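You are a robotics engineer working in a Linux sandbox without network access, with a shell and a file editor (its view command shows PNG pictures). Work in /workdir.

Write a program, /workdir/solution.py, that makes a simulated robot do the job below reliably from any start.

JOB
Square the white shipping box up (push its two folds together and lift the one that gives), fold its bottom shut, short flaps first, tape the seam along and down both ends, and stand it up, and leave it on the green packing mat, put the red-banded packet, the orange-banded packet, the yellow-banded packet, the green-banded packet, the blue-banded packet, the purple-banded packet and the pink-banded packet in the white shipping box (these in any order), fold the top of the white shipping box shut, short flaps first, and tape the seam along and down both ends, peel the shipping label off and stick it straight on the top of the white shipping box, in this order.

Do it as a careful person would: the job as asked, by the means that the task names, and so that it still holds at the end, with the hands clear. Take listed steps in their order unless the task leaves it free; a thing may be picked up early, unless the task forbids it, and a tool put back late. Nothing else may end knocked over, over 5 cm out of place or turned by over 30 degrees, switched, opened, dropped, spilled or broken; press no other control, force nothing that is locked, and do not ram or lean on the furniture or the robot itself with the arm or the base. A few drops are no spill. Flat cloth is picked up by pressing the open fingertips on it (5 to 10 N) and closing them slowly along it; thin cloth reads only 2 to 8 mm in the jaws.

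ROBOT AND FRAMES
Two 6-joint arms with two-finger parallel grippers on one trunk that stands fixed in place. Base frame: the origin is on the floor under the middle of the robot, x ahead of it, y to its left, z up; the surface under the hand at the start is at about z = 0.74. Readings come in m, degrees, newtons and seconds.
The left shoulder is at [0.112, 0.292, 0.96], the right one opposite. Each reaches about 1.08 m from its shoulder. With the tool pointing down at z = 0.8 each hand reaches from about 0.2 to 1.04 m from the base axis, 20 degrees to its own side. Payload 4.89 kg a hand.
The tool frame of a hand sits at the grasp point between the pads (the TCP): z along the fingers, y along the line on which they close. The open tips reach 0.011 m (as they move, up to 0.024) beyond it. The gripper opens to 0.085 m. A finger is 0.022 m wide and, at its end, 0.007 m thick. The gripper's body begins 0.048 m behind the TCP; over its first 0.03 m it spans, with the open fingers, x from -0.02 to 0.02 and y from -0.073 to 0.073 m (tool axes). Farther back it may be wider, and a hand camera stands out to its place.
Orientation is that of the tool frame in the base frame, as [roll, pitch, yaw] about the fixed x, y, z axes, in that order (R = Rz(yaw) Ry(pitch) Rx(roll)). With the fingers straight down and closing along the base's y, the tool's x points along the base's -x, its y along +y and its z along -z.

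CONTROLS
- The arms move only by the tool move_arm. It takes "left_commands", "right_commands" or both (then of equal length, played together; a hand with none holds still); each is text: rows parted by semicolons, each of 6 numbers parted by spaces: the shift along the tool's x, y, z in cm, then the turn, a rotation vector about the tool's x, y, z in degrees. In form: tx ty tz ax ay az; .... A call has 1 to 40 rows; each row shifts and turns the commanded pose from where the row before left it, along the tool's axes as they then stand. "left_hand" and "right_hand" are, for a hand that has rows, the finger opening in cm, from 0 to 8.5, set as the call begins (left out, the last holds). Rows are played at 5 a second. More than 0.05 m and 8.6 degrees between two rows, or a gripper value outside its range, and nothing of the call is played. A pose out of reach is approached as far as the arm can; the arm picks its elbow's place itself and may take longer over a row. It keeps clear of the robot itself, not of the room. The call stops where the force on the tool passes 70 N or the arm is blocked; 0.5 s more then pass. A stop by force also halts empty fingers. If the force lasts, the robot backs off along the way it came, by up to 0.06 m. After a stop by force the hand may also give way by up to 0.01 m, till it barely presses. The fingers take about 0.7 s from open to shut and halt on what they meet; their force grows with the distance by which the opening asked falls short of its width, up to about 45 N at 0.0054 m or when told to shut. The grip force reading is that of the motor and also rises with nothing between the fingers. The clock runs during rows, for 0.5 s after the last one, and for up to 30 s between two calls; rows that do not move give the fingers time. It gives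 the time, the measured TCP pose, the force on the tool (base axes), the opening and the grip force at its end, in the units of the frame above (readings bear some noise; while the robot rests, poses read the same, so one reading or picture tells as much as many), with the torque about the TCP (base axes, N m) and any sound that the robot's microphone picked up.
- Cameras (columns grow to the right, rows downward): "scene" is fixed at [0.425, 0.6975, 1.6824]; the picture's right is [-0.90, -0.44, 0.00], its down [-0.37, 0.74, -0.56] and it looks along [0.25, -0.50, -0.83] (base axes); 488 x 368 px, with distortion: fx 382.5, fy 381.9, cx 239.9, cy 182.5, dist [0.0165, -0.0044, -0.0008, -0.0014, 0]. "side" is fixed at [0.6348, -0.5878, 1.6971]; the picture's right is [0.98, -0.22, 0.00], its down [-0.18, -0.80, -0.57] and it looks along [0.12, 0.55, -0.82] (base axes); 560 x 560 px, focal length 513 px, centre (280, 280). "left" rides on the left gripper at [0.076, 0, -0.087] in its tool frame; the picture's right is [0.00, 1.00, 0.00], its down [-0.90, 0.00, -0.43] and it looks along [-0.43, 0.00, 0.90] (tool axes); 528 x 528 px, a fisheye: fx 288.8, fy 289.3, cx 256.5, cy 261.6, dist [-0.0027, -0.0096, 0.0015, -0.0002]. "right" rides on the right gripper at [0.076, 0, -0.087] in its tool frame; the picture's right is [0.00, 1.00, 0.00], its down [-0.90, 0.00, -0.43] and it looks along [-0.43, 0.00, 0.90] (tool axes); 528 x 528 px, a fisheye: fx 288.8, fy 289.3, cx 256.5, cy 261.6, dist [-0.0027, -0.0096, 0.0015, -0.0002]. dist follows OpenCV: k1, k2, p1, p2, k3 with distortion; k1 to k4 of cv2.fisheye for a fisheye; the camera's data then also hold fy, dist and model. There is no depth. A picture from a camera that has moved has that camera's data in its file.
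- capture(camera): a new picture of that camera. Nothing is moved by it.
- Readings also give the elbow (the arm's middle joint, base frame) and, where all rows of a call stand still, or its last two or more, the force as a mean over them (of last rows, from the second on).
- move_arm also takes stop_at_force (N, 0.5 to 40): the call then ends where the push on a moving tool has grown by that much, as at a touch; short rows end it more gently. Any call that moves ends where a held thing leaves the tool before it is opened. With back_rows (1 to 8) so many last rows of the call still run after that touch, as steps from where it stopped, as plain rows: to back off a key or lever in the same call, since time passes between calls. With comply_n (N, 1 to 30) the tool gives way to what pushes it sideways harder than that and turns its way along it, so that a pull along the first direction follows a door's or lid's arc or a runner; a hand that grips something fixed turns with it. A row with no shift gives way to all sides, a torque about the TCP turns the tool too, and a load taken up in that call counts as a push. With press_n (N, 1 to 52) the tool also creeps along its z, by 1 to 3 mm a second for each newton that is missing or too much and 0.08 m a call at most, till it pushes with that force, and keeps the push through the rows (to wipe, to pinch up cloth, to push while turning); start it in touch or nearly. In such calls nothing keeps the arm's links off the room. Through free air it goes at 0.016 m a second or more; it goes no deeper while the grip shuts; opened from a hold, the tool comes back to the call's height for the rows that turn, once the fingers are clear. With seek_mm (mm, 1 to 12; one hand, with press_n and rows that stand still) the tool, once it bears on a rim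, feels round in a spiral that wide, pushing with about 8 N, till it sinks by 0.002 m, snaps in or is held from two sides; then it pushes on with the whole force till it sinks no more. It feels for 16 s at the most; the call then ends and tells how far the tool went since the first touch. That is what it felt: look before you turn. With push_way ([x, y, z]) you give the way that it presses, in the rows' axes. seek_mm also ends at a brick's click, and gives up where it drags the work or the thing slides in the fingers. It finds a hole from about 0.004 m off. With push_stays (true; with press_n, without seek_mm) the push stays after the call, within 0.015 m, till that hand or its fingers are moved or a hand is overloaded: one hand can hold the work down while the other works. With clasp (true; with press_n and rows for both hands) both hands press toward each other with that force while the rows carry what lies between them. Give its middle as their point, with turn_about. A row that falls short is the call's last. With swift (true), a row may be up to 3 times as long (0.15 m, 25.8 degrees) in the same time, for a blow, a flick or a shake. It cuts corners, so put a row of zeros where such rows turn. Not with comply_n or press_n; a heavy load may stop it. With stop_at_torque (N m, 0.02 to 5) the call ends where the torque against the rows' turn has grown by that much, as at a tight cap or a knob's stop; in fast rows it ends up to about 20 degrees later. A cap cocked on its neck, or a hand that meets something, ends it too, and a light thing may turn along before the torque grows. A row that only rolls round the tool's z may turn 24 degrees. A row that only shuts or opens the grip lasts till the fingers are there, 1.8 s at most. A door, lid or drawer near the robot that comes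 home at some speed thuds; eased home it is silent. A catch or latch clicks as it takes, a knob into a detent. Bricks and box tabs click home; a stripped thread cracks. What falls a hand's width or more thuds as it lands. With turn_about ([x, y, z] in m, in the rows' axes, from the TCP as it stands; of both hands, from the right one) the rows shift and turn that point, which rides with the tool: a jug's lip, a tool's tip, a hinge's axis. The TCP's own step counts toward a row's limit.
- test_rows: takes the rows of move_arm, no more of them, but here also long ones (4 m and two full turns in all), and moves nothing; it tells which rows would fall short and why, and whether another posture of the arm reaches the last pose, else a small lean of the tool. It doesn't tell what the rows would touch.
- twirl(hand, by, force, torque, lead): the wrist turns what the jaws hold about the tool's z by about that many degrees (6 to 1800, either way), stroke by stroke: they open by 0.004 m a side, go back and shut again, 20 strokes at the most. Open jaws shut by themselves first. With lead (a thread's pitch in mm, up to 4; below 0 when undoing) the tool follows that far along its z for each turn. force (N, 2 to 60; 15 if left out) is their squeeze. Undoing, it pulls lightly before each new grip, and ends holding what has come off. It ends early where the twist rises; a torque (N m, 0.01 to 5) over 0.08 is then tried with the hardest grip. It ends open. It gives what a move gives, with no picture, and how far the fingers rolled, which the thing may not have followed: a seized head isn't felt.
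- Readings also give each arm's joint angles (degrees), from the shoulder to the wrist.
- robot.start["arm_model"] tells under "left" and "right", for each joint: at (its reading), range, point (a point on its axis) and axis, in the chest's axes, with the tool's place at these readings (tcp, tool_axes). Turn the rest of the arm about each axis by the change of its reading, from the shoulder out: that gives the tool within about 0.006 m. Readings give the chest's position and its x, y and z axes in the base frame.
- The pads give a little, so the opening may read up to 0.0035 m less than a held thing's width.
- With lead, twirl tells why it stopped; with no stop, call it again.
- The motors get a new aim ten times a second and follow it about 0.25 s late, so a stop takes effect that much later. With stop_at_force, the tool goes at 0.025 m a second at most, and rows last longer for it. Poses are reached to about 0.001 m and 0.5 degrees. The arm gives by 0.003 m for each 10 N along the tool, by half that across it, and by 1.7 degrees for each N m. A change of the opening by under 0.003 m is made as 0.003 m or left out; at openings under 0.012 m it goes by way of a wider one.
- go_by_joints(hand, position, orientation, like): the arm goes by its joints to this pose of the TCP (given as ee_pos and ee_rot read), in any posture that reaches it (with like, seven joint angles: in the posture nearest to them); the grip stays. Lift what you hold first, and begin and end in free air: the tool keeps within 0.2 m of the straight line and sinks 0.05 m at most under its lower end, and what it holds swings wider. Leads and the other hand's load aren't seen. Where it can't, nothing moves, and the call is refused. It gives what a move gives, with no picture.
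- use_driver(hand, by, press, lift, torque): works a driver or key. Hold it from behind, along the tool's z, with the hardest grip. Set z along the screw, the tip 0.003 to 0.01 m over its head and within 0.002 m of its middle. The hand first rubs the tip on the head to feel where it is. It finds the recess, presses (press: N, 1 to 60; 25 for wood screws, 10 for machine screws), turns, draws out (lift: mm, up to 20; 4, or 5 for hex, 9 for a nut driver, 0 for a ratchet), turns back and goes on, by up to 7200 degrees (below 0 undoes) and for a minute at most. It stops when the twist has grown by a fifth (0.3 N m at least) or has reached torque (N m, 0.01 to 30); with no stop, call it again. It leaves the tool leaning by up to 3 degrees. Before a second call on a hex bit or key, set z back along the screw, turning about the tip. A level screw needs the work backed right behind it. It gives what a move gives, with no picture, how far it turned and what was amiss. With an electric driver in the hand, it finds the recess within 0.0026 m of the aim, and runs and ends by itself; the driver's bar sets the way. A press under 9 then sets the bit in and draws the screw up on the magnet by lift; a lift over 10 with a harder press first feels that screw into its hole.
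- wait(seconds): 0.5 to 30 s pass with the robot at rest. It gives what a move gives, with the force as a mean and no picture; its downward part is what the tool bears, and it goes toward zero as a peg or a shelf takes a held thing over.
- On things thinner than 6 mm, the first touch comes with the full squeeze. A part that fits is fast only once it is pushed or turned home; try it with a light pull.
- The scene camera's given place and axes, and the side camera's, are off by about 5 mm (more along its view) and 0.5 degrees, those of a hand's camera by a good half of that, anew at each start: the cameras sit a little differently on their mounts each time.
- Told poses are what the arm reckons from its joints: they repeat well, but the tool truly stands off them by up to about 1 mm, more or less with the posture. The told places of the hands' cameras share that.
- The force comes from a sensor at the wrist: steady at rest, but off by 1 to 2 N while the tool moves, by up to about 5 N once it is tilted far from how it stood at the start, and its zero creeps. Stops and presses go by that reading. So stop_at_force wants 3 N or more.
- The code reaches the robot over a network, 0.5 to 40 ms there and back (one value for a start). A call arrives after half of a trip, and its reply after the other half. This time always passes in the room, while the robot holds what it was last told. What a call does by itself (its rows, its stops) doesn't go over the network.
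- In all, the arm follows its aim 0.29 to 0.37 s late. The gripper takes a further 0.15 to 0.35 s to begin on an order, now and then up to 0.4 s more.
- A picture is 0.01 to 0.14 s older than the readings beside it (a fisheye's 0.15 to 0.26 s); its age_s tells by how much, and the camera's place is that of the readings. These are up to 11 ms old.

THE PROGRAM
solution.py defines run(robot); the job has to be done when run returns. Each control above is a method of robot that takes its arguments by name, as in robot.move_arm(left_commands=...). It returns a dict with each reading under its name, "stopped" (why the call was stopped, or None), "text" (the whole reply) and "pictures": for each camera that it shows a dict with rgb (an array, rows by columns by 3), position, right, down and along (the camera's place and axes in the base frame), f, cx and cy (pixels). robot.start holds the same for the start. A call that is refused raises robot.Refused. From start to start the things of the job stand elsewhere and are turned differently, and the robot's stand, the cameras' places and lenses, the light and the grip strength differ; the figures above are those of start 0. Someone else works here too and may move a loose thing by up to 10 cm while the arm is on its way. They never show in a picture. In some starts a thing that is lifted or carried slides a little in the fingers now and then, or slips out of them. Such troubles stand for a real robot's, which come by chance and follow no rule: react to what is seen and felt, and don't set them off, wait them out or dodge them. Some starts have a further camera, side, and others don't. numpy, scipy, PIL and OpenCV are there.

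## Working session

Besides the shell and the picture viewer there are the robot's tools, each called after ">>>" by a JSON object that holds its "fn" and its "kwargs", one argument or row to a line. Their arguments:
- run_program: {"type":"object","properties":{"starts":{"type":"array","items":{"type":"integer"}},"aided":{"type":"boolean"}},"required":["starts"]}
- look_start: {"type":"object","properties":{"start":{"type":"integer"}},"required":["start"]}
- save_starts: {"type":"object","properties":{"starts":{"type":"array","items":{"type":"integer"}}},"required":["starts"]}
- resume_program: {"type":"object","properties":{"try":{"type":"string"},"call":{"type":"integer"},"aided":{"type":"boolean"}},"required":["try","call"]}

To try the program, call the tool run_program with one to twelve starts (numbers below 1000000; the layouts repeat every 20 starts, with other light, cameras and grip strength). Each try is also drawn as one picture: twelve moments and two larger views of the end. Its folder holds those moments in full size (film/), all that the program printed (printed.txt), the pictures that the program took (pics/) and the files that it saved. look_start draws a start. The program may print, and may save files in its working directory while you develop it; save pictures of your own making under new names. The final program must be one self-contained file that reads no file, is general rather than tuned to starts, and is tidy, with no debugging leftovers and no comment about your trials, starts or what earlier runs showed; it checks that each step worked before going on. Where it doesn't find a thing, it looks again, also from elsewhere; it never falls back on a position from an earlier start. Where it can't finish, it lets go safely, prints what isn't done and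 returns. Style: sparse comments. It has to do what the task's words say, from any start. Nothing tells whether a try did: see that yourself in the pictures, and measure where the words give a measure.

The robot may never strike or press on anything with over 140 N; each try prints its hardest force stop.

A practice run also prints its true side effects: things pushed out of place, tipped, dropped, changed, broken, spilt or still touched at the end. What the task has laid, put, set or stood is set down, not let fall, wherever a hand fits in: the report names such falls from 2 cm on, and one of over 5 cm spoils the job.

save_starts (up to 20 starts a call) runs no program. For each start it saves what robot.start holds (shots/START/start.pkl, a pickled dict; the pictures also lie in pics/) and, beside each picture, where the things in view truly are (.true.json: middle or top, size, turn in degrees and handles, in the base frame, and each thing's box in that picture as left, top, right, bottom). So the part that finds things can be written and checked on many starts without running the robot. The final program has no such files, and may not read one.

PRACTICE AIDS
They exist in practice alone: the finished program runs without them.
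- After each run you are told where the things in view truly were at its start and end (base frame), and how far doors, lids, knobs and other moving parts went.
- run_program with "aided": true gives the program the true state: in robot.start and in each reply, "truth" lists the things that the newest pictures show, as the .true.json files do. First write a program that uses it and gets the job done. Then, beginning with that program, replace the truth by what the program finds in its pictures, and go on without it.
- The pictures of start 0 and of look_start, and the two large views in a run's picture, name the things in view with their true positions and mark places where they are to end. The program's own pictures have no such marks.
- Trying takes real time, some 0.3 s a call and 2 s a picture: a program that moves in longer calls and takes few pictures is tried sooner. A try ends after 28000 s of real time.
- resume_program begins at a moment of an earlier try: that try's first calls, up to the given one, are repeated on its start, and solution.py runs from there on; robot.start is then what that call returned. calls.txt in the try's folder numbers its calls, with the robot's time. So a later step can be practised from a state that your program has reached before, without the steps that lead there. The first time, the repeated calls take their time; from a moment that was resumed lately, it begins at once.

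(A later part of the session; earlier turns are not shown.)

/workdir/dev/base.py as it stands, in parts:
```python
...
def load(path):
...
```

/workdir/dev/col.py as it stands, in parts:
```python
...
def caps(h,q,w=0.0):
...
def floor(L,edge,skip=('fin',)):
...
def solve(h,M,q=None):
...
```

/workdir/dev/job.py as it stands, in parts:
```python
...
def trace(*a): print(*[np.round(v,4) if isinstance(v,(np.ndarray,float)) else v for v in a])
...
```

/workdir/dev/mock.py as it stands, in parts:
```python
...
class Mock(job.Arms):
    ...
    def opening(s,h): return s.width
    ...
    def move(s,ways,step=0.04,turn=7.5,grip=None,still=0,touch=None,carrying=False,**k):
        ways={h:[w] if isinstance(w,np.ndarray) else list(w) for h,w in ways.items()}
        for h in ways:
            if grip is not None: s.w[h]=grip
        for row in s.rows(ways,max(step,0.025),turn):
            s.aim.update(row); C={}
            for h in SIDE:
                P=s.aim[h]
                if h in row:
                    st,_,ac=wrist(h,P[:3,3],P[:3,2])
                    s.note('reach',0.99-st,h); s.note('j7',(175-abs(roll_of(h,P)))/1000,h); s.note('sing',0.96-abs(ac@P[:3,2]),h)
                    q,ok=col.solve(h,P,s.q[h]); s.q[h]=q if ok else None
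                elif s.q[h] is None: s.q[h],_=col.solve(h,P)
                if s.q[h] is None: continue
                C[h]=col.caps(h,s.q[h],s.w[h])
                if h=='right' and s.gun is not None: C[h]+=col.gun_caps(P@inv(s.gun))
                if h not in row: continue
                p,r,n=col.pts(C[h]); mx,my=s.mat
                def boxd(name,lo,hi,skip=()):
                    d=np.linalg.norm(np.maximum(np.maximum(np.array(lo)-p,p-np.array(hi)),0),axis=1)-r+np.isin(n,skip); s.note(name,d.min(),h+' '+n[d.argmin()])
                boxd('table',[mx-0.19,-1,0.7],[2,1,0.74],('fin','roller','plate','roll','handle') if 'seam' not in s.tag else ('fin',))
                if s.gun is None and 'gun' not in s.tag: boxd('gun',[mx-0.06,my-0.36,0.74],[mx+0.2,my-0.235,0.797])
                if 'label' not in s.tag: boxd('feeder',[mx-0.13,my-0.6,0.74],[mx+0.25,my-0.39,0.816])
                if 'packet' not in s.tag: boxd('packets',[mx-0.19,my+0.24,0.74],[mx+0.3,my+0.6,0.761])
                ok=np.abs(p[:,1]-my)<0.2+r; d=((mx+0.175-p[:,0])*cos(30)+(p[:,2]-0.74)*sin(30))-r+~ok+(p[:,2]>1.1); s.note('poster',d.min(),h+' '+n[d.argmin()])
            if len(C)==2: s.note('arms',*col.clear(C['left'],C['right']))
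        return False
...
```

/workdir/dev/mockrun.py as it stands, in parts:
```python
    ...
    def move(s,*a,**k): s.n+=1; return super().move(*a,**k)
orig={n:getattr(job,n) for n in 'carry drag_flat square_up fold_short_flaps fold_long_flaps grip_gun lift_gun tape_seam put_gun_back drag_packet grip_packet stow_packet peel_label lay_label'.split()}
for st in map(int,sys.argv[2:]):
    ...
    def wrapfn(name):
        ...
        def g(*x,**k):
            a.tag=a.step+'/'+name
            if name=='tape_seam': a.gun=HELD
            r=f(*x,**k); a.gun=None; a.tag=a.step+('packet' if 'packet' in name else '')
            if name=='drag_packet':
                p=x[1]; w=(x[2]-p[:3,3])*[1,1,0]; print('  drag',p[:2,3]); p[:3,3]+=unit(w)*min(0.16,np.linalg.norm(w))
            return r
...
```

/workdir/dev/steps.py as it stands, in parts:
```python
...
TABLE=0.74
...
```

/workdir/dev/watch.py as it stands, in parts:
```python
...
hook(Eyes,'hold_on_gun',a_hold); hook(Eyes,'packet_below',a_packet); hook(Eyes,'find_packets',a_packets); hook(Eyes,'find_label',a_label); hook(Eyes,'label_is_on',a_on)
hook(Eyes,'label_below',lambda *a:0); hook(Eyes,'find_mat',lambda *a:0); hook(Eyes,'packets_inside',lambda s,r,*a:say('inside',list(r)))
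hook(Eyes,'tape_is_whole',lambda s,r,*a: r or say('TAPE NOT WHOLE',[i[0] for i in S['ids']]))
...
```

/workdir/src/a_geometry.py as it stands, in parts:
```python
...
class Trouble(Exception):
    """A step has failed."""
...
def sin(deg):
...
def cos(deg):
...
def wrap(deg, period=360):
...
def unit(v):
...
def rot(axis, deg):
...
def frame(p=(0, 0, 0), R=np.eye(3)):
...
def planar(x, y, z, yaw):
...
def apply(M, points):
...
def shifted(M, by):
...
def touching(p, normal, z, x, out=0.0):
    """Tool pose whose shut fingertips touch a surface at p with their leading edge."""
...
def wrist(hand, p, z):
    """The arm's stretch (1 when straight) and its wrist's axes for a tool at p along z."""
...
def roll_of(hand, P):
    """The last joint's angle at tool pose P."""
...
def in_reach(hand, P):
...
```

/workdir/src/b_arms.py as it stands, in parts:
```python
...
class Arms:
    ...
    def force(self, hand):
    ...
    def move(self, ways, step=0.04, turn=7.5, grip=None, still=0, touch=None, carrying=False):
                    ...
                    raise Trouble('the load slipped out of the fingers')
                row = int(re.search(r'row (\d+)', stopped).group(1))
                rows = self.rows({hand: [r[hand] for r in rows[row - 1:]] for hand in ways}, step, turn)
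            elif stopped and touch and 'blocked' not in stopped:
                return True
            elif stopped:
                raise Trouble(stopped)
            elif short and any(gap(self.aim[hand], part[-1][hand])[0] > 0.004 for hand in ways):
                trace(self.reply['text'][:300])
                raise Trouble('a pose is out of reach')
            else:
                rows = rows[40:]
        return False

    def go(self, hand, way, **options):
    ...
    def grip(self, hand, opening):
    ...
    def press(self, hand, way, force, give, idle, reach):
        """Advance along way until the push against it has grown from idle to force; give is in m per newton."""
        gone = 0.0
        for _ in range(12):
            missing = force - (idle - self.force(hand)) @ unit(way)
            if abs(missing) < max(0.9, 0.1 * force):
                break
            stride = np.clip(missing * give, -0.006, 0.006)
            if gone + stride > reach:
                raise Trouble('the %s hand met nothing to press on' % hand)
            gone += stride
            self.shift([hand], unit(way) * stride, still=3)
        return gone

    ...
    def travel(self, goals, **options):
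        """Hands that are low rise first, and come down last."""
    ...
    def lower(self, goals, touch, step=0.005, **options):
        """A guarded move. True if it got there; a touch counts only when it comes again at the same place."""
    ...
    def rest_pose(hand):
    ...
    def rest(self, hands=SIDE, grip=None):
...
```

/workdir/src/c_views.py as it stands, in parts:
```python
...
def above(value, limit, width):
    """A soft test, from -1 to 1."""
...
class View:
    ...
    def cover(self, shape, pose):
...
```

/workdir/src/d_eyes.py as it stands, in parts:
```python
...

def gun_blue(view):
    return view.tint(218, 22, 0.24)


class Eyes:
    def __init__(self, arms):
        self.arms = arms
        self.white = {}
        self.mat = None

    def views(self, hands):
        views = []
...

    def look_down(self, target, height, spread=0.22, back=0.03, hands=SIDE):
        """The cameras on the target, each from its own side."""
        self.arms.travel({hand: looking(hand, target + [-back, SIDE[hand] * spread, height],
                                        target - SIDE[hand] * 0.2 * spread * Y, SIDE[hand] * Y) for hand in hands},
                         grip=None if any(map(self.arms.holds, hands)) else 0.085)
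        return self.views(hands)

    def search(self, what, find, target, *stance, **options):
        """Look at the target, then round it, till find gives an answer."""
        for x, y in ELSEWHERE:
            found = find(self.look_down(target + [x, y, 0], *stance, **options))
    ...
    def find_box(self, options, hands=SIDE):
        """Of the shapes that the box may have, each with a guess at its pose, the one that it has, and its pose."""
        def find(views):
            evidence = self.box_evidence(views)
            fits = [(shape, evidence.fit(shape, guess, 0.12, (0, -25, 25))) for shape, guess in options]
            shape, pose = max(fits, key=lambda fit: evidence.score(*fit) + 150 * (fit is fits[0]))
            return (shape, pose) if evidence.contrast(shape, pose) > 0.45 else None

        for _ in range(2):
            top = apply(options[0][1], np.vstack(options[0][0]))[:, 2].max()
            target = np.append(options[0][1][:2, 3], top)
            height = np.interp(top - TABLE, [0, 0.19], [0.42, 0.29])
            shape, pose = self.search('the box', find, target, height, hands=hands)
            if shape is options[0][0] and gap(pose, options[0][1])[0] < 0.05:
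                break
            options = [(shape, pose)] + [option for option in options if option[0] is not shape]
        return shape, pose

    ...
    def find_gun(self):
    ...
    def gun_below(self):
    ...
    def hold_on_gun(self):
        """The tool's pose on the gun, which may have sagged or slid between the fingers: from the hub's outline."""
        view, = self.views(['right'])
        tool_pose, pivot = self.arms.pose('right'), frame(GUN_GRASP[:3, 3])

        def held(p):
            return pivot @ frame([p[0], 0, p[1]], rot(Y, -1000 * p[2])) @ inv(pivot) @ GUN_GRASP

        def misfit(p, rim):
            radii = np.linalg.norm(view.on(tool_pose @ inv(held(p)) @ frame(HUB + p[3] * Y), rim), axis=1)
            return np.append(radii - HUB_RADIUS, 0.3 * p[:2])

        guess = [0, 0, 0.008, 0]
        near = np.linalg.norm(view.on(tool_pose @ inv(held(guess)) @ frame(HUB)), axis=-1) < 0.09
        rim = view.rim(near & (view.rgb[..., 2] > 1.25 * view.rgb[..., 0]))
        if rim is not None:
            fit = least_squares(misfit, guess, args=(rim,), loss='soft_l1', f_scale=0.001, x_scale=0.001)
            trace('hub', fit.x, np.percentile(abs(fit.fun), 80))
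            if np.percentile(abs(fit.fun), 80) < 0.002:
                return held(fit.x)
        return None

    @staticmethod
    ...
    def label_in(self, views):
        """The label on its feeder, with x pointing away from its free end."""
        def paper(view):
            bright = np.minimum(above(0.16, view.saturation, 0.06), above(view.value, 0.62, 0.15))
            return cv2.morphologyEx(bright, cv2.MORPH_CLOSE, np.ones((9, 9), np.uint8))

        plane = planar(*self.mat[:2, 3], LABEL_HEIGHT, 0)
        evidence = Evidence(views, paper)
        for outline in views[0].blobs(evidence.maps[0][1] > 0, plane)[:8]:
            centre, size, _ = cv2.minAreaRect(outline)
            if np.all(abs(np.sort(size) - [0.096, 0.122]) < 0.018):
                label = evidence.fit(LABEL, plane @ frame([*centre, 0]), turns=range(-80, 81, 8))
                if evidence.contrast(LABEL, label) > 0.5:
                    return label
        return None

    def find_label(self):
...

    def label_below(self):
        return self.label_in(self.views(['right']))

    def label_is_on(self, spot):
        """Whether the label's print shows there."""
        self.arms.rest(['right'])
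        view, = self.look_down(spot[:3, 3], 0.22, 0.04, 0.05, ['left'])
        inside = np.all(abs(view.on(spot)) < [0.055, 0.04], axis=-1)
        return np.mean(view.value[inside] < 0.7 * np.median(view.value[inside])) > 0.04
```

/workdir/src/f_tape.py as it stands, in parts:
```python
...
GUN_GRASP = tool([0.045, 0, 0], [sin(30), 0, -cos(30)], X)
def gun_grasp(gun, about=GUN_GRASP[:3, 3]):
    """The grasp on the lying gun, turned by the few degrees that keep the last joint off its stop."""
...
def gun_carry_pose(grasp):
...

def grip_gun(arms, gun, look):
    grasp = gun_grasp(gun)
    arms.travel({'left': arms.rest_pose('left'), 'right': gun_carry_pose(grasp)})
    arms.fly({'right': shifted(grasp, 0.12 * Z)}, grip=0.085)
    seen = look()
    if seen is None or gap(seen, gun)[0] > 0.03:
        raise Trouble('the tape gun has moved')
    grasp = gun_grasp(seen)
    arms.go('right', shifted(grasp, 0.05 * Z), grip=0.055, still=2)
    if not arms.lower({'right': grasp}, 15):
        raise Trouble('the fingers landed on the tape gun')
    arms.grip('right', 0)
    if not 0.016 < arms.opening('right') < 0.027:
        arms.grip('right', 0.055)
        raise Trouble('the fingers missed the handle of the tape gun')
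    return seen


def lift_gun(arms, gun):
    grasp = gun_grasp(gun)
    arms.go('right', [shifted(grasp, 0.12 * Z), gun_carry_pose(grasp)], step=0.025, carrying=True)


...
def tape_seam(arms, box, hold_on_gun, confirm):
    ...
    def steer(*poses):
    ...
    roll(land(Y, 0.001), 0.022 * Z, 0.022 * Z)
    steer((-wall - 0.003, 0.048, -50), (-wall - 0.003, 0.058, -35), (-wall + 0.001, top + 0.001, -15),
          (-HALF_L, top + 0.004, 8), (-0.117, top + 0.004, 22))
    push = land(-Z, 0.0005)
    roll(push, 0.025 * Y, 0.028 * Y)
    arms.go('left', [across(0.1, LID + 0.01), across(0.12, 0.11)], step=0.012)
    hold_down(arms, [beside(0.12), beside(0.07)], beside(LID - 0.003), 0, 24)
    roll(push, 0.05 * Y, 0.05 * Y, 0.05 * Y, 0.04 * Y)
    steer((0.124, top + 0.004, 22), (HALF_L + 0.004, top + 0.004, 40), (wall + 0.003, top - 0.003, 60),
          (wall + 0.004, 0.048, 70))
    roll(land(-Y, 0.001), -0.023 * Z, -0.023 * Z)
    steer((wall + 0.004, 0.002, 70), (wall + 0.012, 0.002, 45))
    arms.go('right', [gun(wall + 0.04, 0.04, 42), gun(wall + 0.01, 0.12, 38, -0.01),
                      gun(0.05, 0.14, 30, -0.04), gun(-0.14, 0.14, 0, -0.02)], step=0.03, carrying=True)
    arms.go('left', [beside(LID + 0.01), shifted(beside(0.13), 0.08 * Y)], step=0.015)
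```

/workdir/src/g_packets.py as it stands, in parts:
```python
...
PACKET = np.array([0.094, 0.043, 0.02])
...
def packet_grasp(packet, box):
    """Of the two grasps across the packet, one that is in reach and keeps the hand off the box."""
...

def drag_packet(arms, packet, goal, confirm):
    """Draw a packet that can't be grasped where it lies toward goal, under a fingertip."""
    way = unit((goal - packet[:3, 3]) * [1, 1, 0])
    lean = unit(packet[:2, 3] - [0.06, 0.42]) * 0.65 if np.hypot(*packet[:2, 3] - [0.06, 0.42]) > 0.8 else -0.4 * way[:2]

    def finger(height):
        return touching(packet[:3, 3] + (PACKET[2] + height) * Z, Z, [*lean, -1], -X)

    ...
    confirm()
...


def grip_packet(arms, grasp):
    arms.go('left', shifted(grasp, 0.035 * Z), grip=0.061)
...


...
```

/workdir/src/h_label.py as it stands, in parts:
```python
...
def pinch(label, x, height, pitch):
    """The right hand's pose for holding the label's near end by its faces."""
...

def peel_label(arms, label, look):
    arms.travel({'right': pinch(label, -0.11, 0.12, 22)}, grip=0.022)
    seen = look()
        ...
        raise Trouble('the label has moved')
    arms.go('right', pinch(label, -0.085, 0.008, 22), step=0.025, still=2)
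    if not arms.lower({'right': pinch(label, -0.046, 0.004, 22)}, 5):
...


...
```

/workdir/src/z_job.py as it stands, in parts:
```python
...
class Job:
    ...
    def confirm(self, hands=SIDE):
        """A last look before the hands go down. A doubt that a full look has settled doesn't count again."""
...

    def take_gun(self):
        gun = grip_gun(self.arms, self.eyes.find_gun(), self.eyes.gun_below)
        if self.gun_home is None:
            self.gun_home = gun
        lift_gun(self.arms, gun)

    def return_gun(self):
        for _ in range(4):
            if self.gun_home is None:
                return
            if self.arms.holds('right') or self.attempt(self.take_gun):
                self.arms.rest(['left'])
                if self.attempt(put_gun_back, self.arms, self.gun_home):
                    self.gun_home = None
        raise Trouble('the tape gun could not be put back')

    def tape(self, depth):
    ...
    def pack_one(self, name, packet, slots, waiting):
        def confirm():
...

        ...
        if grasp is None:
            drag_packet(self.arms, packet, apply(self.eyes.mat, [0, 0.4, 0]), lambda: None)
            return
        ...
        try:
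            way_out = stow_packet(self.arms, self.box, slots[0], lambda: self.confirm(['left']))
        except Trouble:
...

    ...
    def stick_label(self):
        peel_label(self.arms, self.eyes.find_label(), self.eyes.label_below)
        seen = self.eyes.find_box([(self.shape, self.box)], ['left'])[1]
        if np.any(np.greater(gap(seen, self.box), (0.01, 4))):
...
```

```bash
cd /workdir && cat > /tmp/e2.py <<'E'
import sys; sys.path.insert(0,'/workdir/dev')
from logs import *
import col
D=pickle.load(open('runs/051_start0/body.pkl','rb'))
q=np.array([60,40,105,220,125,-55.])
for d in sorted(D,key=lambda d:(str(d[6]),d[4],d[0])):
    P=d[7]; q1,ok=col.solve('right',P,q)
    A,Pt,W=col.KIN['right'].fk(q1,True); c=P[:3,3]-0.242*P[:3,2]
    print(np.round(d[:5],3),d[5] and round(d[5],3),(d[6] or '')[-5:],'w1a',Pt[3].round(3),'w1b',Pt[4].round(3),'c',c.round(3))
E
python3 /tmp/e2.py
```

```text
[-0.119 42.137  2.581 56.815  0.002] None  w1a [ 0.246 -0.067  0.907] w1b [ 0.135 -0.006  0.907] c [0.155 0.03  0.998]
[-0.117 51.776  1.141 62.902  0.002] None  w1a [ 0.218 -0.118  0.873] w1b [ 0.107 -0.057  0.873] c [ 0.121 -0.031  0.969]
[-0.116 55.24   0.867 61.886  0.002] None  w1a [ 0.214 -0.15   0.877] w1b [ 0.105 -0.084  0.877] c [ 0.12  -0.06   0.973]
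[-0.102 51.645  6.83  61.205  0.002] None  w1a [ 0.217 -0.088  0.894] w1b [ 0.103 -0.032  0.894] c [0.12  0.003 0.986]
[-0.067 42.681  0.368 57.486  0.002] None  w1a [ 0.25  -0.019  0.899] w1b [0.136 0.037 0.899] c [0.153 0.072 0.991]
[-0.04  42.712  7.622 57.454  0.002] None  w1a [0.246 0.026 0.92 ] w1b [0.129 0.077 0.92 ] c [0.151 0.126 1.005]
[-0.026 45.879 10.215 63.293  0.002] None  w1a [0.228 0.048 0.896] w1b [0.109 0.092 0.896] c [0.127 0.142 0.981]
[-0.016 33.378  5.29  55.006  0.002] None  w1a [0.278 0.091 0.932] w1b [0.162 0.143 0.932] c [0.187 0.198 1.011]
[-0.014 47.818 11.028 57.909  0.002] None  w1a [0.233 0.029 0.926] w1b [0.115 0.077 0.926] c [0.136 0.129 1.009]
[-0.01  32.815  5.088 56.475  0.002] None  w1a [0.278 0.106 0.925] w1b [0.162 0.156 0.925] c [0.186 0.212 1.004]
[-0.009 35.824  6.838 65.469  0.002] None  w1a [0.257 0.127 0.882] w1b [0.138 0.172 0.883] c [0.158 0.225 0.965]
[ 0.004 38.094  0.533 55.331  0.002] None  w1a [0.268 0.077 0.912] w1b [0.152 0.128 0.912] c [0.17 0.17 1.  ]
[ 0.051 56.439  6.639 61.886  0.002] None  w1a [0.217 0.039 0.89 ] w1b [0.098 0.082 0.89 ] c [0.111 0.119 0.982]
[ 0.073 46.867  3.365 59.834  0.002] None  w1a [0.241 0.115 0.896] w1b [0.121 0.157 0.896] c [0.136 0.198 0.986]
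[ 0.075 47.696  4.156 58.75   0.002] None  w1a [0.241 0.11  0.903] w1b [0.121 0.152 0.903] c [0.136 0.195 0.993]
[ 0.079 53.436  6.312 63.453  0.002] None  w1a [0.22  0.094 0.883] w1b [0.099 0.133 0.883] c [0.112 0.172 0.974]
[-0.115 44.999  9.673 58.545  0.025] None  w1a [ 0.232 -0.057  0.941] w1b [ 0.119 -0.001  0.941] c [0.141 0.045 1.026]
[-0.095 41.867 11.833 66.228  0.025] None  w1a [0.231 0.016 0.908] w1b [0.113 0.064 0.908] c [0.134 0.116 0.991]
[-0.062 47.829  4.393 62.832  0.025] None  w1a [ 0.227 -0.02   0.905] w1b [0.11  0.031 0.905] c [0.126 0.066 0.997]
[-0.062 53.899  2.929 62.246  0.025] None  w1a [ 0.218 -0.072  0.903] w1b [ 0.104 -0.017  0.903] c [0.118 0.012 0.997]
[-0.059 34.508  5.854 70.926  0.025] None  w1a [0.256 0.101 0.87 ] w1b [0.137 0.147 0.87 ] c [0.155 0.191 0.959]
[-0.028 56.685 12.143 62.156  0.025] None  w1a [ 0.206 -0.03   0.924] w1b [0.088 0.017 0.924] c [0.105 0.06  1.012]
[-0.014 54.291  7.286 60.768  0.025] None  w1a [ 0.218 -0.015  0.921] w1b [0.101 0.033 0.921] c [0.117 0.071 1.012]
[ 0.019 57.962  1.494 69.58   0.025] None  w1a [0.209 0.001 0.863] w1b [0.09  0.045 0.863] c [0.098 0.068 0.96 ]
[ 0.076 50.566  8.456 68.769  0.025] None  w1a [0.214 0.135 0.882] w1b [0.092 0.17  0.882] c [0.103 0.21  0.973]
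[ 0.079 58.468  5.981 70.155  0.025] None  w1a [0.203 0.076 0.867] w1b [0.081 0.112 0.867] c [0.09  0.141 0.963]
[-0.121 51.96   7.987 55.567  0.048] None  w1a [ 0.222 -0.129  0.97 ] w1b [ 0.113 -0.065  0.97 ] c [ 0.135 -0.027  1.06 ]
[-0.116 55.05   4.964 61.511  0.048] None  w1a [ 0.21  -0.136  0.933] w1b [ 0.1   -0.074  0.933] c [ 0.116 -0.044  1.027]
[-0.112 51.253 10.259 70.984  0.048] None  w1a [ 0.201 -0.053  0.893] w1b [ 0.083 -0.005  0.893] c [0.096 0.028 0.986]
[-0.111 47.363  2.564 71.163  0.048] None  w1a [ 0.217 -0.046  0.88 ] w1b [0.101 0.006 0.88 ] c [0.111 0.03  0.977]
[-0.103 32.207  0.914 72.377  0.048] None  w1a [0.265 0.065 0.875] w1b [0.149 0.116 0.875] c [0.162 0.147 0.969]
[-0.074 46.168  5.756 73.62   0.048] None  w1a [0.216 0.02  0.872] w1b [0.097 0.064 0.872] c [0.108 0.092 0.967]
[-0.053 33.165  8.178 73.543  0.048] None  w1a [0.258 0.128 0.885] w1b [0.14  0.172 0.885] c [0.158 0.222 0.97 ]
[-0.045 57.299  0.56  71.454  0.048] None  w1a [ 0.206 -0.06   0.875] w1b [ 0.089 -0.011  0.875] c [0.097 0.008 0.973]
[-0.038 58.638  6.499 63.505  0.048] None  w1a [ 0.207 -0.067  0.926] w1b [ 0.091 -0.016  0.926] c [0.105 0.015 1.02 ]
[-0.027 59.294 10.084 61.177  0.048] None  w1a [ 0.207 -0.058  0.946] w1b [ 0.09  -0.009  0.946] c [0.107 0.03  1.037]
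[-0.018 54.397 12.961 62.011  0.048] None  w1a [ 0.21  -0.001  0.951] w1b [0.091 0.043 0.951] c [0.109 0.09  1.037]
[-0.008 38.961  8.736 58.99   0.048] None  w1a [0.255 0.09  0.967] w1b [0.137 0.136 0.967] c [0.159 0.193 1.046]
[ 0.007 38.215  9.134 73.876  0.048] None  w1a [0.241 0.163 0.882] w1b [0.12  0.202 0.882] c [0.135 0.25  0.969]
[ 0.01  58.752 12.034 69.965  0.048] None  w1a [0.192 0.019 0.901] w1b [0.071 0.057 0.901] c [0.082 0.093 0.994]
[ 0.035 37.181 11.394 56.171  0.048] None  w1a [0.266 0.138 0.995] w1b [0.148 0.183 0.995] c [0.174 0.251 1.063]
[ 0.062 48.199  9.483 65.872  0.048] None  w1a [0.222 0.129 0.926] w1b [0.101 0.166 0.926] c [0.115 0.213 1.012]
[ 0.076 55.314  5.513 74.594  0.048] None  w1a [0.201 0.109 0.865] w1b [0.079 0.144 0.865] c [0.086 0.168 0.962]
[ 0.023 35.27  11.221 65.829  0.002] 0.695 r arm w1a [0.376 0.169 0.885] w1b [0.265 0.231 0.885] c [0.291 0.279 0.969]
[ 0.044 30.299  4.746 56.573  0.002] 0.67 r arm w1a [0.384 0.171 0.92 ] w1b [0.273 0.233 0.92 ] c [0.301 0.282 1.003]
[ 0.052 31.784  4.95  63.595  0.002] 0.7 r arm w1a [0.4   0.197 0.883] w1b [0.289 0.259 0.883] c [0.312 0.301 0.971]
[ 0.057 36.815  8.101 56.68   0.002] 0.66 r arm w1a [0.353 0.155 0.927] w1b [0.24  0.214 0.927] c [0.267 0.264 1.009]
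[ 0.075 45.11   9.795 73.277  0.002] 0.69 r arm w1a [0.335 0.181 0.833] w1b [0.221 0.235 0.833] c [0.235 0.265 0.927]
[ 0.078 35.488 12.519 71.018  0.002] 0.72 r arm w1a [0.397 0.244 0.857] w1b [0.284 0.303 0.857] c [0.308 0.349 0.942]
[ 0.079 39.478  2.375 72.602  0.002] 0.71 r arm w1a [0.378 0.199 0.827] w1b [0.266 0.258 0.827] c [0.278 0.282 0.923]
[ 0.053 44.169 11.864 70.318  0.048] 0.68 r arm w1a [0.329 0.162 0.901] w1b [0.215 0.217 0.901] c [0.233 0.255 0.991]
[ 0.057 36.776  1.619 60.767  0.048] 0.59 r arm w1a [0.288 0.16  0.936] w1b [0.17  0.208 0.936] c [0.188 0.251 1.025]
[ 0.071 34.463 12.644 72.799  0.048] 0.72 r arm w1a [0.4   0.25  0.892] w1b [0.287 0.309 0.892] c [0.31  0.353 0.978]
[-0.048 52.591  5.71  66.768  0.002] 0.635  body w1a [ 0.272 -0.033  0.862] w1b [0.161 0.03  0.862] c [0.176 0.056 0.957]
[-0.029 54.406  7.837 68.102  0.002] 0.66  body w1a [ 0.287 -0.019  0.857] w1b [0.178 0.045 0.857] c [0.193 0.071 0.953]
[ 0.003 44.897  2.126 68.475  0.002] 0.65  body w1a [0.308 0.073 0.848] w1b [0.195 0.131 0.848] c [0.208 0.156 0.944]
[ 0.019 43.811  6.597 70.793  0.002] 0.655  body w1a [0.309 0.118 0.843] w1b [0.195 0.173 0.843] c [0.209 0.203 0.937]
[ 0.026 55.556  1.806 69.076  0.002] 0.67  body w1a [0.305 0.011 0.843] w1b [0.195 0.075 0.843] c [0.206 0.095 0.94 ]
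[ 0.043 44.4    3.021 71.038  0.002] 0.655  body w1a [0.312 0.128 0.836] w1b [0.197 0.183 0.836] c [0.209 0.208 0.932]
[ 0.051 37.414  1.836 68.401  0.002] 0.625  body w1a [0.309 0.176 0.85 ] w1b [0.193 0.226 0.85 ] c [0.207 0.259 0.944]
[ 0.051 51.047  3.821 70.353  0.002] 0.67  body w1a [0.31  0.085 0.84 ] w1b [0.197 0.143 0.84 ] c [0.208 0.166 0.936]
[ 0.065 59.038  0.191 72.273  0.002] 0.675  body w1a [0.306 0.025 0.824] w1b [0.196 0.088 0.824] c [0.204 0.103 0.922]
[ 0.076 47.142  0.083 70.453  0.002] 0.655  body w1a [0.311 0.132 0.834] w1b [0.196 0.186 0.834] c [0.206 0.207 0.931]
[-0.127 52.739  6.666 73.582  0.025] 0.68  body w1a [ 0.294 -0.104  0.848] w1b [ 0.193 -0.026  0.848] c [ 0.206 -0.01   0.945]
[-0.122 51.345  7.397 71.519  0.025] 0.635  body w1a [ 0.261 -0.082  0.861] w1b [ 0.153 -0.015  0.861] c [0.167 0.007 0.957]
[-0.089 47.331  7.829 74.248  0.025] 0.67  body w1a [ 0.303 -0.01   0.846] w1b [0.194 0.057 0.846] c [0.207 0.078 0.943]
[-0.043 54.544  8.145 74.182  0.025] 0.685  body w1a [ 0.301 -0.021  0.846] w1b [0.193 0.046 0.846] c [0.205 0.065 0.944]
[ 0.006 48.462  4.988 74.944  0.025] 0.67  body w1a [0.308 0.075 0.839] w1b [0.195 0.133 0.839] c [0.205 0.153 0.937]
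[ 0.066 50.522 10.709 72.936  0.025] 0.655  body w1a [0.288 0.137 0.858] w1b [0.171 0.186 0.858] c [0.184 0.216 0.953]
[ 0.066 54.476  0.036 72.148  0.025] 0.67  body w1a [0.308 0.065 0.848] w1b [0.196 0.124 0.848] c [0.205 0.141 0.946]
```

```bash
cd /workdir
cat > /tmp/p1.py <<'E'
import sys; sys.path.insert(0,'/workdir/dev')
from logs import *
def layout(st):
    T={}
    for f in glob.glob(f'/workdir/shots/{st}/pics/*.true.json'):
        for t in json.load(open(f))['things']: T[t['name']]=t
    return T
if __name__=='__main__':
  for st in range(20):
    T=layout(st); mat=np.array(T['green packing mat']['top'][:2])
    o=[]
    for n in BANDS:
        t=T.get(n+'-banded packet')
        if not t: o.append(n+'?'); continue
        P=planar(*t['centre'][:2],TABLE,t['yaw'])
        res=[packet_grasp(P,planar(mat[0]-0.06,mat[1]+dy,TABLE+LID,0)) is not None for dy in (0.02,-0.01,-0.04,-1)]
        if not all(res): o.append('%s rel(%.3f %.3f) r=%.3f yaw%d %s'%(n,*(P[:2,3]-mat),np.hypot(P[0,3]-.06,P[1,3]-.42),wrap(t['yaw'],180),''.join('01'[r] for r in res)))
    l=T.get('shipping label'); g=T.get('blue tape gun')
    print(st,mat,'label',l and (np.round(l['centre'][:2]-mat,3),l['yaw']),'gun',g and (np.round(g['centre'][:2]-mat,3),g['yaw']),' | '.join(o))
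E
python3 /tmp/p1.py
```

```text
0 [0.748 0.05 ] label (array([ 0.05 , -0.465]), -90.0) gun None 
1 [0.698 0.05 ] label (array([-0.006, -0.478]), -106.0) gun None 
2 [ 0.748 -0.05 ] label (array([ 0.065, -0.47 ]), -120.0) gun None 
3 [0.698 0.   ] label (array([ 0.157, -0.45 ]), -89.0) gun None 
4 [0.798 0.   ] label (array([ 0.05 , -0.465]), -90.0) gun None green rel(0.208 0.329) r=0.950 yaw78 0000
5 [0.698 0.   ] label (array([ 0.   , -0.454]), -97.0) gun None 
6 [ 0.798 -0.05 ] label (array([ 0.066, -0.486]), -119.0) gun None pink rel(0.169 0.439) r=0.908 yaw-85 0000
7 [0.848 0.05 ] label (array([ 0.05 , -0.465]), -90.0) gun None orange rel(0.218 0.328) r=1.007 yaw-76 0000 | green rel(0.128 0.295) r=0.919 yaw87 0000
8 [ 0.698 -0.1  ] label (array([-0.069, -0.494]), -89.0) gun None 
9 [0.698 0.05 ] label (array([ 0.05 , -0.465]), -90.0) gun None 
10 [0.698 0.   ] label (array([ 0.03 , -0.491]), -82.0) gun None 
11 [0.748 0.   ] label (array([ 0.082, -0.463]), -119.0) gun None 
12 [0.748 0.05 ] label (array([ 0.05 , -0.465]), -90.0) gun None 
13 [ 0.748 -0.05 ] label (array([ 0.05 , -0.465]), -90.0) gun None 
14 [0.798 0.   ] label (array([ 0.172, -0.459]), -97.0) gun None green rel(0.175 0.303) r=0.920 yaw74 0000 | pink rel(0.212 0.414) r=0.950 yaw16 0000
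15 [0.748 0.   ] label (array([ 0.032, -0.482]), -69.0) gun (array([-0.022, -0.288]), -3.0) orange rel(0.241 0.447) r=0.929 yaw-18 0000 | pink rel(0.226 0.333) r=0.918 yaw49 0000
16 [0.798 0.05 ] label (array([ 0.05 , -0.465]), -90.0) gun None green rel(0.169 0.457) r=0.911 yaw87 0000 | pink rel(0.199 0.332) r=0.938 yaw-68 0000
17 [ 0.748 -0.1  ] label (array([ 0.073, -0.477]), -126.0) gun None 
18 [0.698 0.1  ] label (array([-0.029, -0.512]), -119.0) gun None 
19 [ 0.798 -0.05 ] label (array([ 0.04 , -0.516]), -89.0) gun None yellow rel(0.221 0.307) r=0.973 yaw19 0000 | pink rel(0.207 0.393) r=0.948 yaw-7 0000
```

```bash
cd /workdir && cp -r src /tmp/src_049 && python3 - <<'E'
import re
def sub(f,a,b):
    s=open(f).read(); assert s.count(a)==1,(f,a,s.count(a)); open(f,'w').write(s.replace(a,b))
# far wall
sub('src/f_tape.py',"""(wall + 0.003, top - 0.003, 60),
          (wall + 0.004, 0.048, 70))""","""(wall + 0.003, top - 0.003, 55),
          (wall + 0.004, 0.048, 61))""")
sub('src/f_tape.py',"steer((wall + 0.004, 0.002, 70),","steer((wall + 0.004, 0.002, 61),")
sub('src/b_arms.py',"trace(self.reply['text'][:300])","trace([line[:300] for line in self.reply['text'].split('\\n') if 'reach' in line or 'right_joint' in line])")
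sub('src/b_arms.py',"""            if gone + stride > reach:
""","""            if gone + stride > reach:
                trace('press', gone, missing, idle, self.force(hand))
""")
# packets
s=open('src/g_packets.py').read()
a=s.index('def drag_packet'); b=s.index('def grip_packet')
s=s[:a]+'''def drag_packet(arms, packet, goal):
    """Hook two fingers behind a packet that can't be grasped where it lies, and draw it toward goal."""
    way = unit((goal - packet[:3, 3]) * [1, 1, 0])
    back = packet[:3, 3] - way * (abs(way @ packet[:3, :3]) @ PACKET / 2)

    def hook(lean, turn):
        z = -sin(lean) * way - cos(lean) * Z
        return touching(back - (0.012 + 0.0004 * lean) * way + 0.006 * Z, Z, z, rot(z, turn) @ Z)

    hooks = [hook(lean, turn) for lean in range(24, 58, 2) for turn in (0, 10, -10)]
    hooks = [P for P in hooks if in_reach('left', P) and in_reach('left', shifted(P, 0.15 * way))]
    if not hooks:
        raise Trouble('a packet lies out of reach')
    arms.travel({'left': hooks[0] @ frame(-0.07 * Z)}, grip=0.022)
    if not arms.lower({'left': hooks[0]}, 8):
        raise Trouble('the fingers found no room behind a packet')
    arms.go('left', shifted(hooks[0], min(0.15, (goal - packet[:3, 3]) @ way) * way), step=0.005, touch=20)
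    arms.go('left', [shifted(arms.aim['left'], -0.01 * way), shifted(arms.aim['left'], 0.08 * Z)], step=0.015)


'''+s[b:]
open('src/g_packets.py','w').write(s)
sub('src/z_job.py',"drag_packet(self.arms, packet, apply(self.eyes.mat, [0, 0.4, 0]), lambda: None)","drag_packet(self.arms, packet, apply(self.eyes.mat, [-0.04, 0.39, 0]))")
sub('src/z_job.py',"slots[0], lambda: self.confirm(['left']))","slots[0], lambda: self.confirm(['right']))")
sub('src/z_job.py',"""            self.arms.rest(['right'])
            packets = packets""","""            self.eyes.turn_to(self.box[:3, 3] + 0.08 * Z, 0.34, 0.34, hands=['right'])
            packets = packets""")
sub('src/d_eyes.py','''    def look_down(self, target, height, spread=0.22, back=0.03, hands=SIDE):
        """The cameras on the target, each from its own side."""
''','''    def turn_to(self, target, height, spread=0.22, back=0.03, hands=SIDE):
        """The cameras on the target, each from its own side."""
''')
sub('src/d_eyes.py','''else 0.085)
        return self.views(hands)
''','''else 0.085)

    def look_down(self, *stance, hands=SIDE):
        self.turn_to(*stance, hands=hands)
        return self.views(hands)
''')
E
grep -n "look_down\|search(" src/*.py dev/mockrun.py
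```

```text
src/b_arms.py:72:                row = int(re.search(r'row (\d+)', stopped).group(1))
src/d_eyes.py:39:    def look_down(self, *stance, hands=SIDE):
src/d_eyes.py:43:    def search(self, what, find, target, *stance, **options):
src/d_eyes.py:46:            found = find(self.look_down(target + [x, y, 0], *stance, **options))
src/d_eyes.py:70:        self.mat = self.search('the mat', find, middle[:3, 3], 0.48, back=0.08)
src/d_eyes.py:84:            shape, pose = self.search('the box', find, target, height, hands=hands)
src/d_eyes.py:96:        views = self.look_down(box[:3, 3] + 0.03 * Z, 0.2, 0.32)
src/d_eyes.py:118:        return self.search('the tape gun', self.gun_in, apply(self.mat, [0.02, -0.31, 0.04]), 0.36, 0.04, 0.05, ['right'])
src/d_eyes.py:167:            view, = self.look_down(apply(self.mat, [0.03 + x, 0.37 + y, 0]), 0.44, 0.02, 0.06, ['left'])
src/d_eyes.py:180:        view, = self.look_down(box[:3, 3], 0.33, 0.02, 0.0, ['left'])
src/d_eyes.py:202:        return self.search('the label', self.label_in, apply(self.mat, [0.05, -0.47, 0.075]), 0.3, 0.04, 0.08, ['right'])
src/d_eyes.py:210:        view, = self.look_down(spot[:3, 3], 0.22, 0.04, 0.05, ['left'])
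dev/mockrun.py:8:    def find_mat(s): s.look_down(np.array([0.77,0,TABLE]),0.48,back=0.08)
dev/mockrun.py:11:        s.look_down(np.array([*g[:2,3],top]),np.interp(top-TABLE,[0,0.19],[0.42,0.29]),hands=hands); return c[0]
dev/mockrun.py:13:    def find_gun(s): s.arms.rest(['left']); s.look_down(apply(s.mat,[0.02,-0.31,0.04]),0.36,0.04,0.05,['right']); s.arms.width=0.022; return s.gun_below()
dev/mockrun.py:16:    def tape_is_whole(s,box): s.look_down(box[:3,3]+0.03*Z,0.2,0.32); return True
dev/mockrun.py:18:        s.arms.width=0.043; s.look_down(apply(s.mat,[0.03,0.37,0]),0.44,0.02,0.06,['left'])
dev/mockrun.py:21:    def find_label(s): s.arms.rest(['left']); s.look_down(apply(s.mat,[0.05,-0.47,0.075]),0.3,0.04,0.08,['right']); return s.label_below()
dev/mockrun.py:23:    def label_is_on(s,spot): s.look_down(spot[:3,3],0.22,0.04,0.05,['left']); return True
```

```bash
cd /workdir && python3 - <<'E'
def sub(f,a,b):
    s=open(f).read(); assert s.count(a)==1,(f,a,s.count(a)); open(f,'w').write(s.replace(a,b))
def between(f,a,b,new):
    s=open(f).read(); i=s.index(a); j=s.index(b,i); open(f,'w').write(s[:i]+new+s[j:])
sub('src/d_eyes.py',"middle[:3, 3], 0.48, back=0.08)","middle[:3, 3], 0.48, 0.22, 0.08)")
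sub('src/d_eyes.py','''    def search(self, what, find, target, *stance, **options):''','''    def search(self, what, find, target, *stance, hands=SIDE):''')
sub('src/d_eyes.py',"*stance, **options))","*stance, hands=hands))")
s=open('src/d_eyes.py').read()
s=s.replace(", ['right'])",", hands=['right'])").replace(", ['left'])",", hands=['left'])"); open('src/d_eyes.py','w').write(s)
s=open('dev/mockrun.py').read()
s=s.replace(",['right'])",",hands=['right'])").replace(",['left'])",",hands=['left'])").replace("0.48,back=0.08","0.48,0.22,0.08"); open('dev/mockrun.py','w').write(s)
# gun
between('src/f_tape.py','def grip_gun','def lift_gun','''def reach_for_gun(arms, gun):
    grasp = gun_grasp(gun)
    arms.travel({'left': arms.rest_pose('left'), 'right': gun_carry_pose(grasp)})
    arms.fly({'right': shifted(grasp, 0.12 * Z)}, grip=0.085)


def grip_gun(arms, gun):
    """False if there is no room for the hand."""
    grasp = gun_grasp(gun)
    arms.go('right', shifted(grasp, 0.075 * Z), grip=0.046, still=2)
    if not arms.lower({'right': grasp}, 15):
        arms.go('right', shifted(grasp, 0.075 * Z))
        return False
    arms.grip('right', 0)
    if not 0.016 < arms.opening('right') < 0.027:
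        arms.grip('right', 0.046)
        raise Trouble('the fingers missed the handle of the tape gun')
    return True


def slide_gun(arms, gun, goal):
    """By the end of its handle, over the table."""
    tail = frame(-0.083 * X)
    if grip_gun(arms, gun @ tail):
        arms.go('right', gun_grasp(goal @ tail), step=0.004, turn=2, touch=25)
        arms.grip('right', 0.046)


''')
sub('src/f_tape.py',"arms.grip('right', 0.055)\n    arms.go('right', [shifted","arms.grip('right', 0.046)\n    arms.go('right', [shifted")
between('src/z_job.py','    def take_gun','    def return_gun','''    def take_gun(self):
        found = self.eyes.find_gun()
        reach_for_gun(self.arms, found)
        gun = self.eyes.gun_below()
        if gun is None or gap(gun, found)[0] > 0.03:
            raise Trouble('the tape gun has moved')
        if not grip_gun(self.arms, gun):
            aside = np.clip(self.eyes.mat[1, 3] - 0.32 - gun[1, 3], -0.03, 0.03) * Y
            slide_gun(self.arms, gun, shifted(gun, aside) if self.gun_home is None else self.gun_home)
            raise Trouble('there was no room to grip the tape gun')
        if self.gun_home is None:
            self.gun_home = gun
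        self.eyes.calibrate_on_gun()
        lift_gun(self.arms, gun)

''')
sub('src/d_eyes.py',"        self.mat = None\n","        self.mat = None\n        self.camera_error = frame()\n")
sub('src/d_eyes.py',"""                return held(fit.x)
        return None
""",'''                return held(fit.x) @ self.camera_error
        return None

    def calibrate_on_gun(self):
        """The gun is gripped and still lies flat: whatever else the picture says is the camera's error."""
        seen = self.hold_on_gun()
        if seen is not None:
            self.camera_error = self.camera_error @ inv(seen) @ GUN_GRASP
''')
# label
between('src/h_label.py','def peel_label',"    arms.go('right', pinch(label, -0.085",'''def reach_for_label(arms, label):
    arms.travel({'right': pinch(label, -0.11, 0.12, 22)}, grip=0.022)


def peel_label(arms, label):
''')
between('src/d_eyes.py','        def paper(view):','        plane = planar(*self.mat[:2, 3], LABEL_HEIGHT','')
sub('src/d_eyes.py','''def gun_blue(view):''','''def paper(view):
    bright = np.minimum(above(0.16, view.saturation, 0.06), above(view.value, 0.62, 0.15))
    return cv2.morphologyEx(bright, cv2.MORPH_CLOSE, np.ones((9, 9), np.uint8))


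def gun_blue(view):''')
between('src/d_eyes.py','    def label_below','    def label_is_on','''    def label_is_at(self, label):
        view, = self.views(['right'])
        inside = view.cover(LABEL, label).astype(bool) & view.seen
        trace('label share', np.mean(paper(view)[inside] > 0))
        return np.mean(paper(view)[inside] > 0) > 0.75

''')
sub('src/z_job.py',"""        peel_label(self.arms, self.eyes.find_label(), self.eyes.label_below)
""","""        for _ in range(2):
            label = self.eyes.find_label()
            reach_for_label(self.arms, label)
            if self.eyes.label_is_at(label):
                break
        peel_label(self.arms, label)
""")
sub('dev/watch.py',"hook(Eyes,'label_below',lambda *a:0)","hook(Eyes,'label_is_at',lambda *a:0)")
sub('dev/mockrun.py',"return s.label_below()","return s.label_below()\n    def label_is_at(s,l): return True\n    def calibrate_on_gun(s): pass")
sub('dev/mockrun.py',"grip_gun lift_gun","reach_for_gun grip_gun lift_gun")
sub('dev/mockrun.py',"print('  drag',p[:2,3]); p[:3,3]+=unit(w)*min(0.16,","print('  drag',p[:2,3]); p[:3,3]+=unit(w)*min(0.135,")
# body in the mock
sub('dev/mock.py',"                if s.gun is None and","                boxd('body',[-0.3,-0.25,0],[0.148,0.25,0.815])\n                if s.gun is None and")
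E
cp dev/full.py solution.py; grep -n "rest(\[" src/d_eyes.py; time python3 dev/mockrun.py 6 7 8 18 19 2>&1 | cut -c1-900
```

```text
123:        self.arms.rest(['left'])
209:        self.arms.rest(['left'])
220:        self.arms.rest(['right'])
  drag [0.976 0.345]
Setback: a packet lies out of reach
Setback: a packet lies out of reach
Setback: a packet lies out of reach
Setback: a packet lies out of reach
Setback: a packet lies out of reach
Setback: a packet lies out of reach
Setback: a packet lies out of reach
Setback: a packet lies out of reach
Setback: a packet lies out of reach
Setback: a packet lies out of reach
Setback: a packet lies out of reach
Setback: a packet lies out of reach
Setback: a packet lies out of reach
Setback: a packet lies out of reach
Traceback (most recent call last):
  File "/workdir/dev/mockrun.py", line 50, in <module>
    a.step=a.tag=short; f()
                        ~^^
  File "/workdir/src/z_job.py", line 177, in pack
    raise Trouble('not in the box: the packets banded ' + ', '.join(waiting))
job.Trouble: not in the box: the packets banded orange
real	0m7.298s
user	0m6.894s
sys	0m0.250s
```

```bash
cd /workdir && cat > /tmp/p2.py <<'E'
import sys; sys.path.insert(0,'/workdir/dev')
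from logs import *
import col
packet=planar(1.066,0.378,TABLE,-76)
for name,way in (('goal',unit(np.array([0.808,0.44,TABLE])-packet[:3,3])),('radial',unit(np.array([0.06,0.42,TABLE])-packet[:3,3])),('r2',unit(np.array([0.06,0.3,TABLE])-packet[:3,3]))):
  back = packet[:3, 3] - way * (abs(way @ packet[:3, :3]) @ PACKET / 2)
  for lean in (35,40,45,50,55,60):
    z = -sin(lean) * way - cos(lean) * Z
    P=touching(back - (0.012 + 0.0004 * lean) * way + 0.006 * Z, Z, z, rot(z, 10) @ Z)
    q,ok=col.solve('left',P)
    print(name,lean,P[:3,3].round(3),round(wrist('left',P[:3,3],z)[0],3),round(roll_of('left',P)),q.round(0),ok,col.floor(col.caps('left',q,0.022),0))
E
python3 /tmp/p2.py
```

```text
goal 35 [1.118 0.366 0.773] 1.018 -153 [ -7.  92.   1. 127.  78. 153.] False (np.float64(0.05310596250740043), np.str_('kn'))
goal 40 [1.118 0.366 0.772] 1.006 -154 [ -7. 103. -17. 124.  77. 154.] False (np.float64(0.04893904892546843), np.str_('kn'))
goal 45 [1.118 0.365 0.771] 0.997 -155 [ -8.  91.  11. 145.  75. 155.] False (np.float64(0.04339223529096605), np.str_('kn'))
goal 50 [1.119 0.365 0.771] 0.991 -156 [ -8.  90.  17. 154.  74. 156.] True (np.float64(0.038237534338326905), np.str_('kn'))
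goal 55 [1.12  0.365 0.77 ] 0.989 -157 [ -8.  91.  18. 162.  72. 157.] True (np.float64(0.02752527139521068), np.str_('cam2'))
goal 60 [1.12  0.365 0.768] 0.991 -159 [ -9.  93.  17. 168.  71. 159.] True (np.float64(0.016291432803161275), np.str_('cam2'))
radial 35 [1.112 0.376 0.773] 1.009 -163 [ -6.  95.  -4. 126.  85. 163.] False (np.float64(0.052543297691934464), np.str_('kn'))
radial 40 [1.112 0.376 0.772] 0.997 -164 [ -6.  89.  11. 140.  84. 163.] False (np.float64(0.04807597426949763), np.str_('kn'))
radial 45 [1.113 0.376 0.771] 0.988 -164 [ -6.  87.  19. 151.  84. 164.] True (np.float64(0.04339211142610613), np.str_('kn'))
radial 50 [1.113 0.376 0.771] 0.983 -165 [ -6.  87.  23. 159.  83. 164.] True (np.float64(0.03823850151669319), np.str_('kn'))
radial 55 [1.114 0.376 0.77 ] 0.98 -165 [ -7.  88.  24. 167.  83. 165.] True (np.float64(0.027525716659947207), np.str_('cam2'))
radial 60 [1.115 0.376 0.768] 0.982 -166 [ -7.  90.  23. 173.  82. 165.] True (np.float64(0.016293084341802454), np.str_('cam2'))
r2 35 [1.107 0.381 0.773] 1.005 -170 [ -5.  95.  -4. 126.  89. 169.] False (np.float64(0.052388093550110114), np.str_('kn'))
r2 40 [1.107 0.381 0.772] 0.993 -170 [ -5.  87.  16. 143.  89. 169.] True (np.float64(0.04807331925466387), np.str_('kn'))
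r2 45 [1.108 0.381 0.771] 0.984 -170 [ -5.  86.  22. 153.  89. 169.] True (np.float64(0.04339223755164436), np.str_('kn'))
r2 50 [1.108 0.381 0.771] 0.979 -170 [ -5.  86.  25. 161.  89. 169.] True (np.float64(0.038238693700808145), np.str_('kn'))
r2 55 [1.109 0.381 0.77 ] 0.977 -170 [ -5.  87.  26. 168.  89. 169.] True (np.float64(0.027526614164115303), np.str_('cam2'))
r2 60 [1.11  0.381 0.768] 0.978 -170 [ -5.  89.  25. 174.  89. 170.] True (np.float64(0.016293120308202312), np.str_('cam2'))
```

```bash
cd /workdir && python3 - <<'E'
s=open('src/g_packets.py').read()
a=s.index('def drag_packet'); b=s.index('def grip_packet')
s=s[:a]+'''def hook_behind(packet, goal):
    """A way to draw the packet, and the steepest pose in reach that has the fingers behind it."""
    for lean, aside, turn in product(range(24, 55, 3), (0, 12, -12, 24, -24), (0, 10, -10)):
        way = rot(Z, aside) @ unit((goal - packet[:3, 3]) * [1, 1, 0])
        z = -sin(lean) * way - cos(lean) * Z
        depth = abs(way @ packet[:3, :3]) @ PACKET / 2 + 0.013 + 0.0003 * lean
        hook = touching(packet[:3, 3] - depth * way + 0.008 * Z, Z, z, rot(z, turn) @ Z)
        if in_reach('left', hook) and in_reach('left', shifted(hook, 0.15 * way)):
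            return way, hook
    raise Trouble('a packet lies out of reach')


def drag_packet(arms, packet, goal):
    """For a packet that can't be grasped where it lies."""
    way, hook = hook_behind(packet, goal)
    arms.travel({'left': hook @ frame(-0.07 * Z)}, grip=0.022)
    if not arms.lower({'left': hook}, 8):
        raise Trouble('the fingers found no room behind a packet')
    arms.go('left', shifted(hook, min(0.15, (goal - packet[:3, 3]) @ way) * way), step=0.005, touch=20)
    arms.go('left', [shifted(arms.aim['left'], -0.01 * way), shifted(arms.aim['left'], 0.08 * Z)], step=0.015)


'''+s[b:]
open('src/g_packets.py','w').write(s)
s=open('src/a_geometry.py').read()
open('src/a_geometry.py','w').write(s.replace("import re\n","import re\nfrom itertools import product\n"))
E
time python3 dev/mockrun.py 6 7 8 18 19 2>&1 | cut -c1-900
```

```text
  drag [0.976 0.345]
  drag [1.066 0.378]
7 [0.848, 0.05] up/carry:reach=-3(right) ft/carry:gun=-7(right kn) tt/carry:gun=-1(right fin) label:arms=-42(w2/cam2)
8 [0.698, -0.1] label:arms=-45(w2/cam2)
18 [0.698, 0.1] ft/carry:gun=-7(right kn) tt/carry:gun=-1(right fin) label:arms=-42(w2/cam2)
  drag [1.005 0.343]
  drag [1.019 0.257]
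19 [0.798, -0.05] label:arms=-44(w2/cam2)
real	0m31.666s
user	0m30.566s
sys	0m0.411s
```

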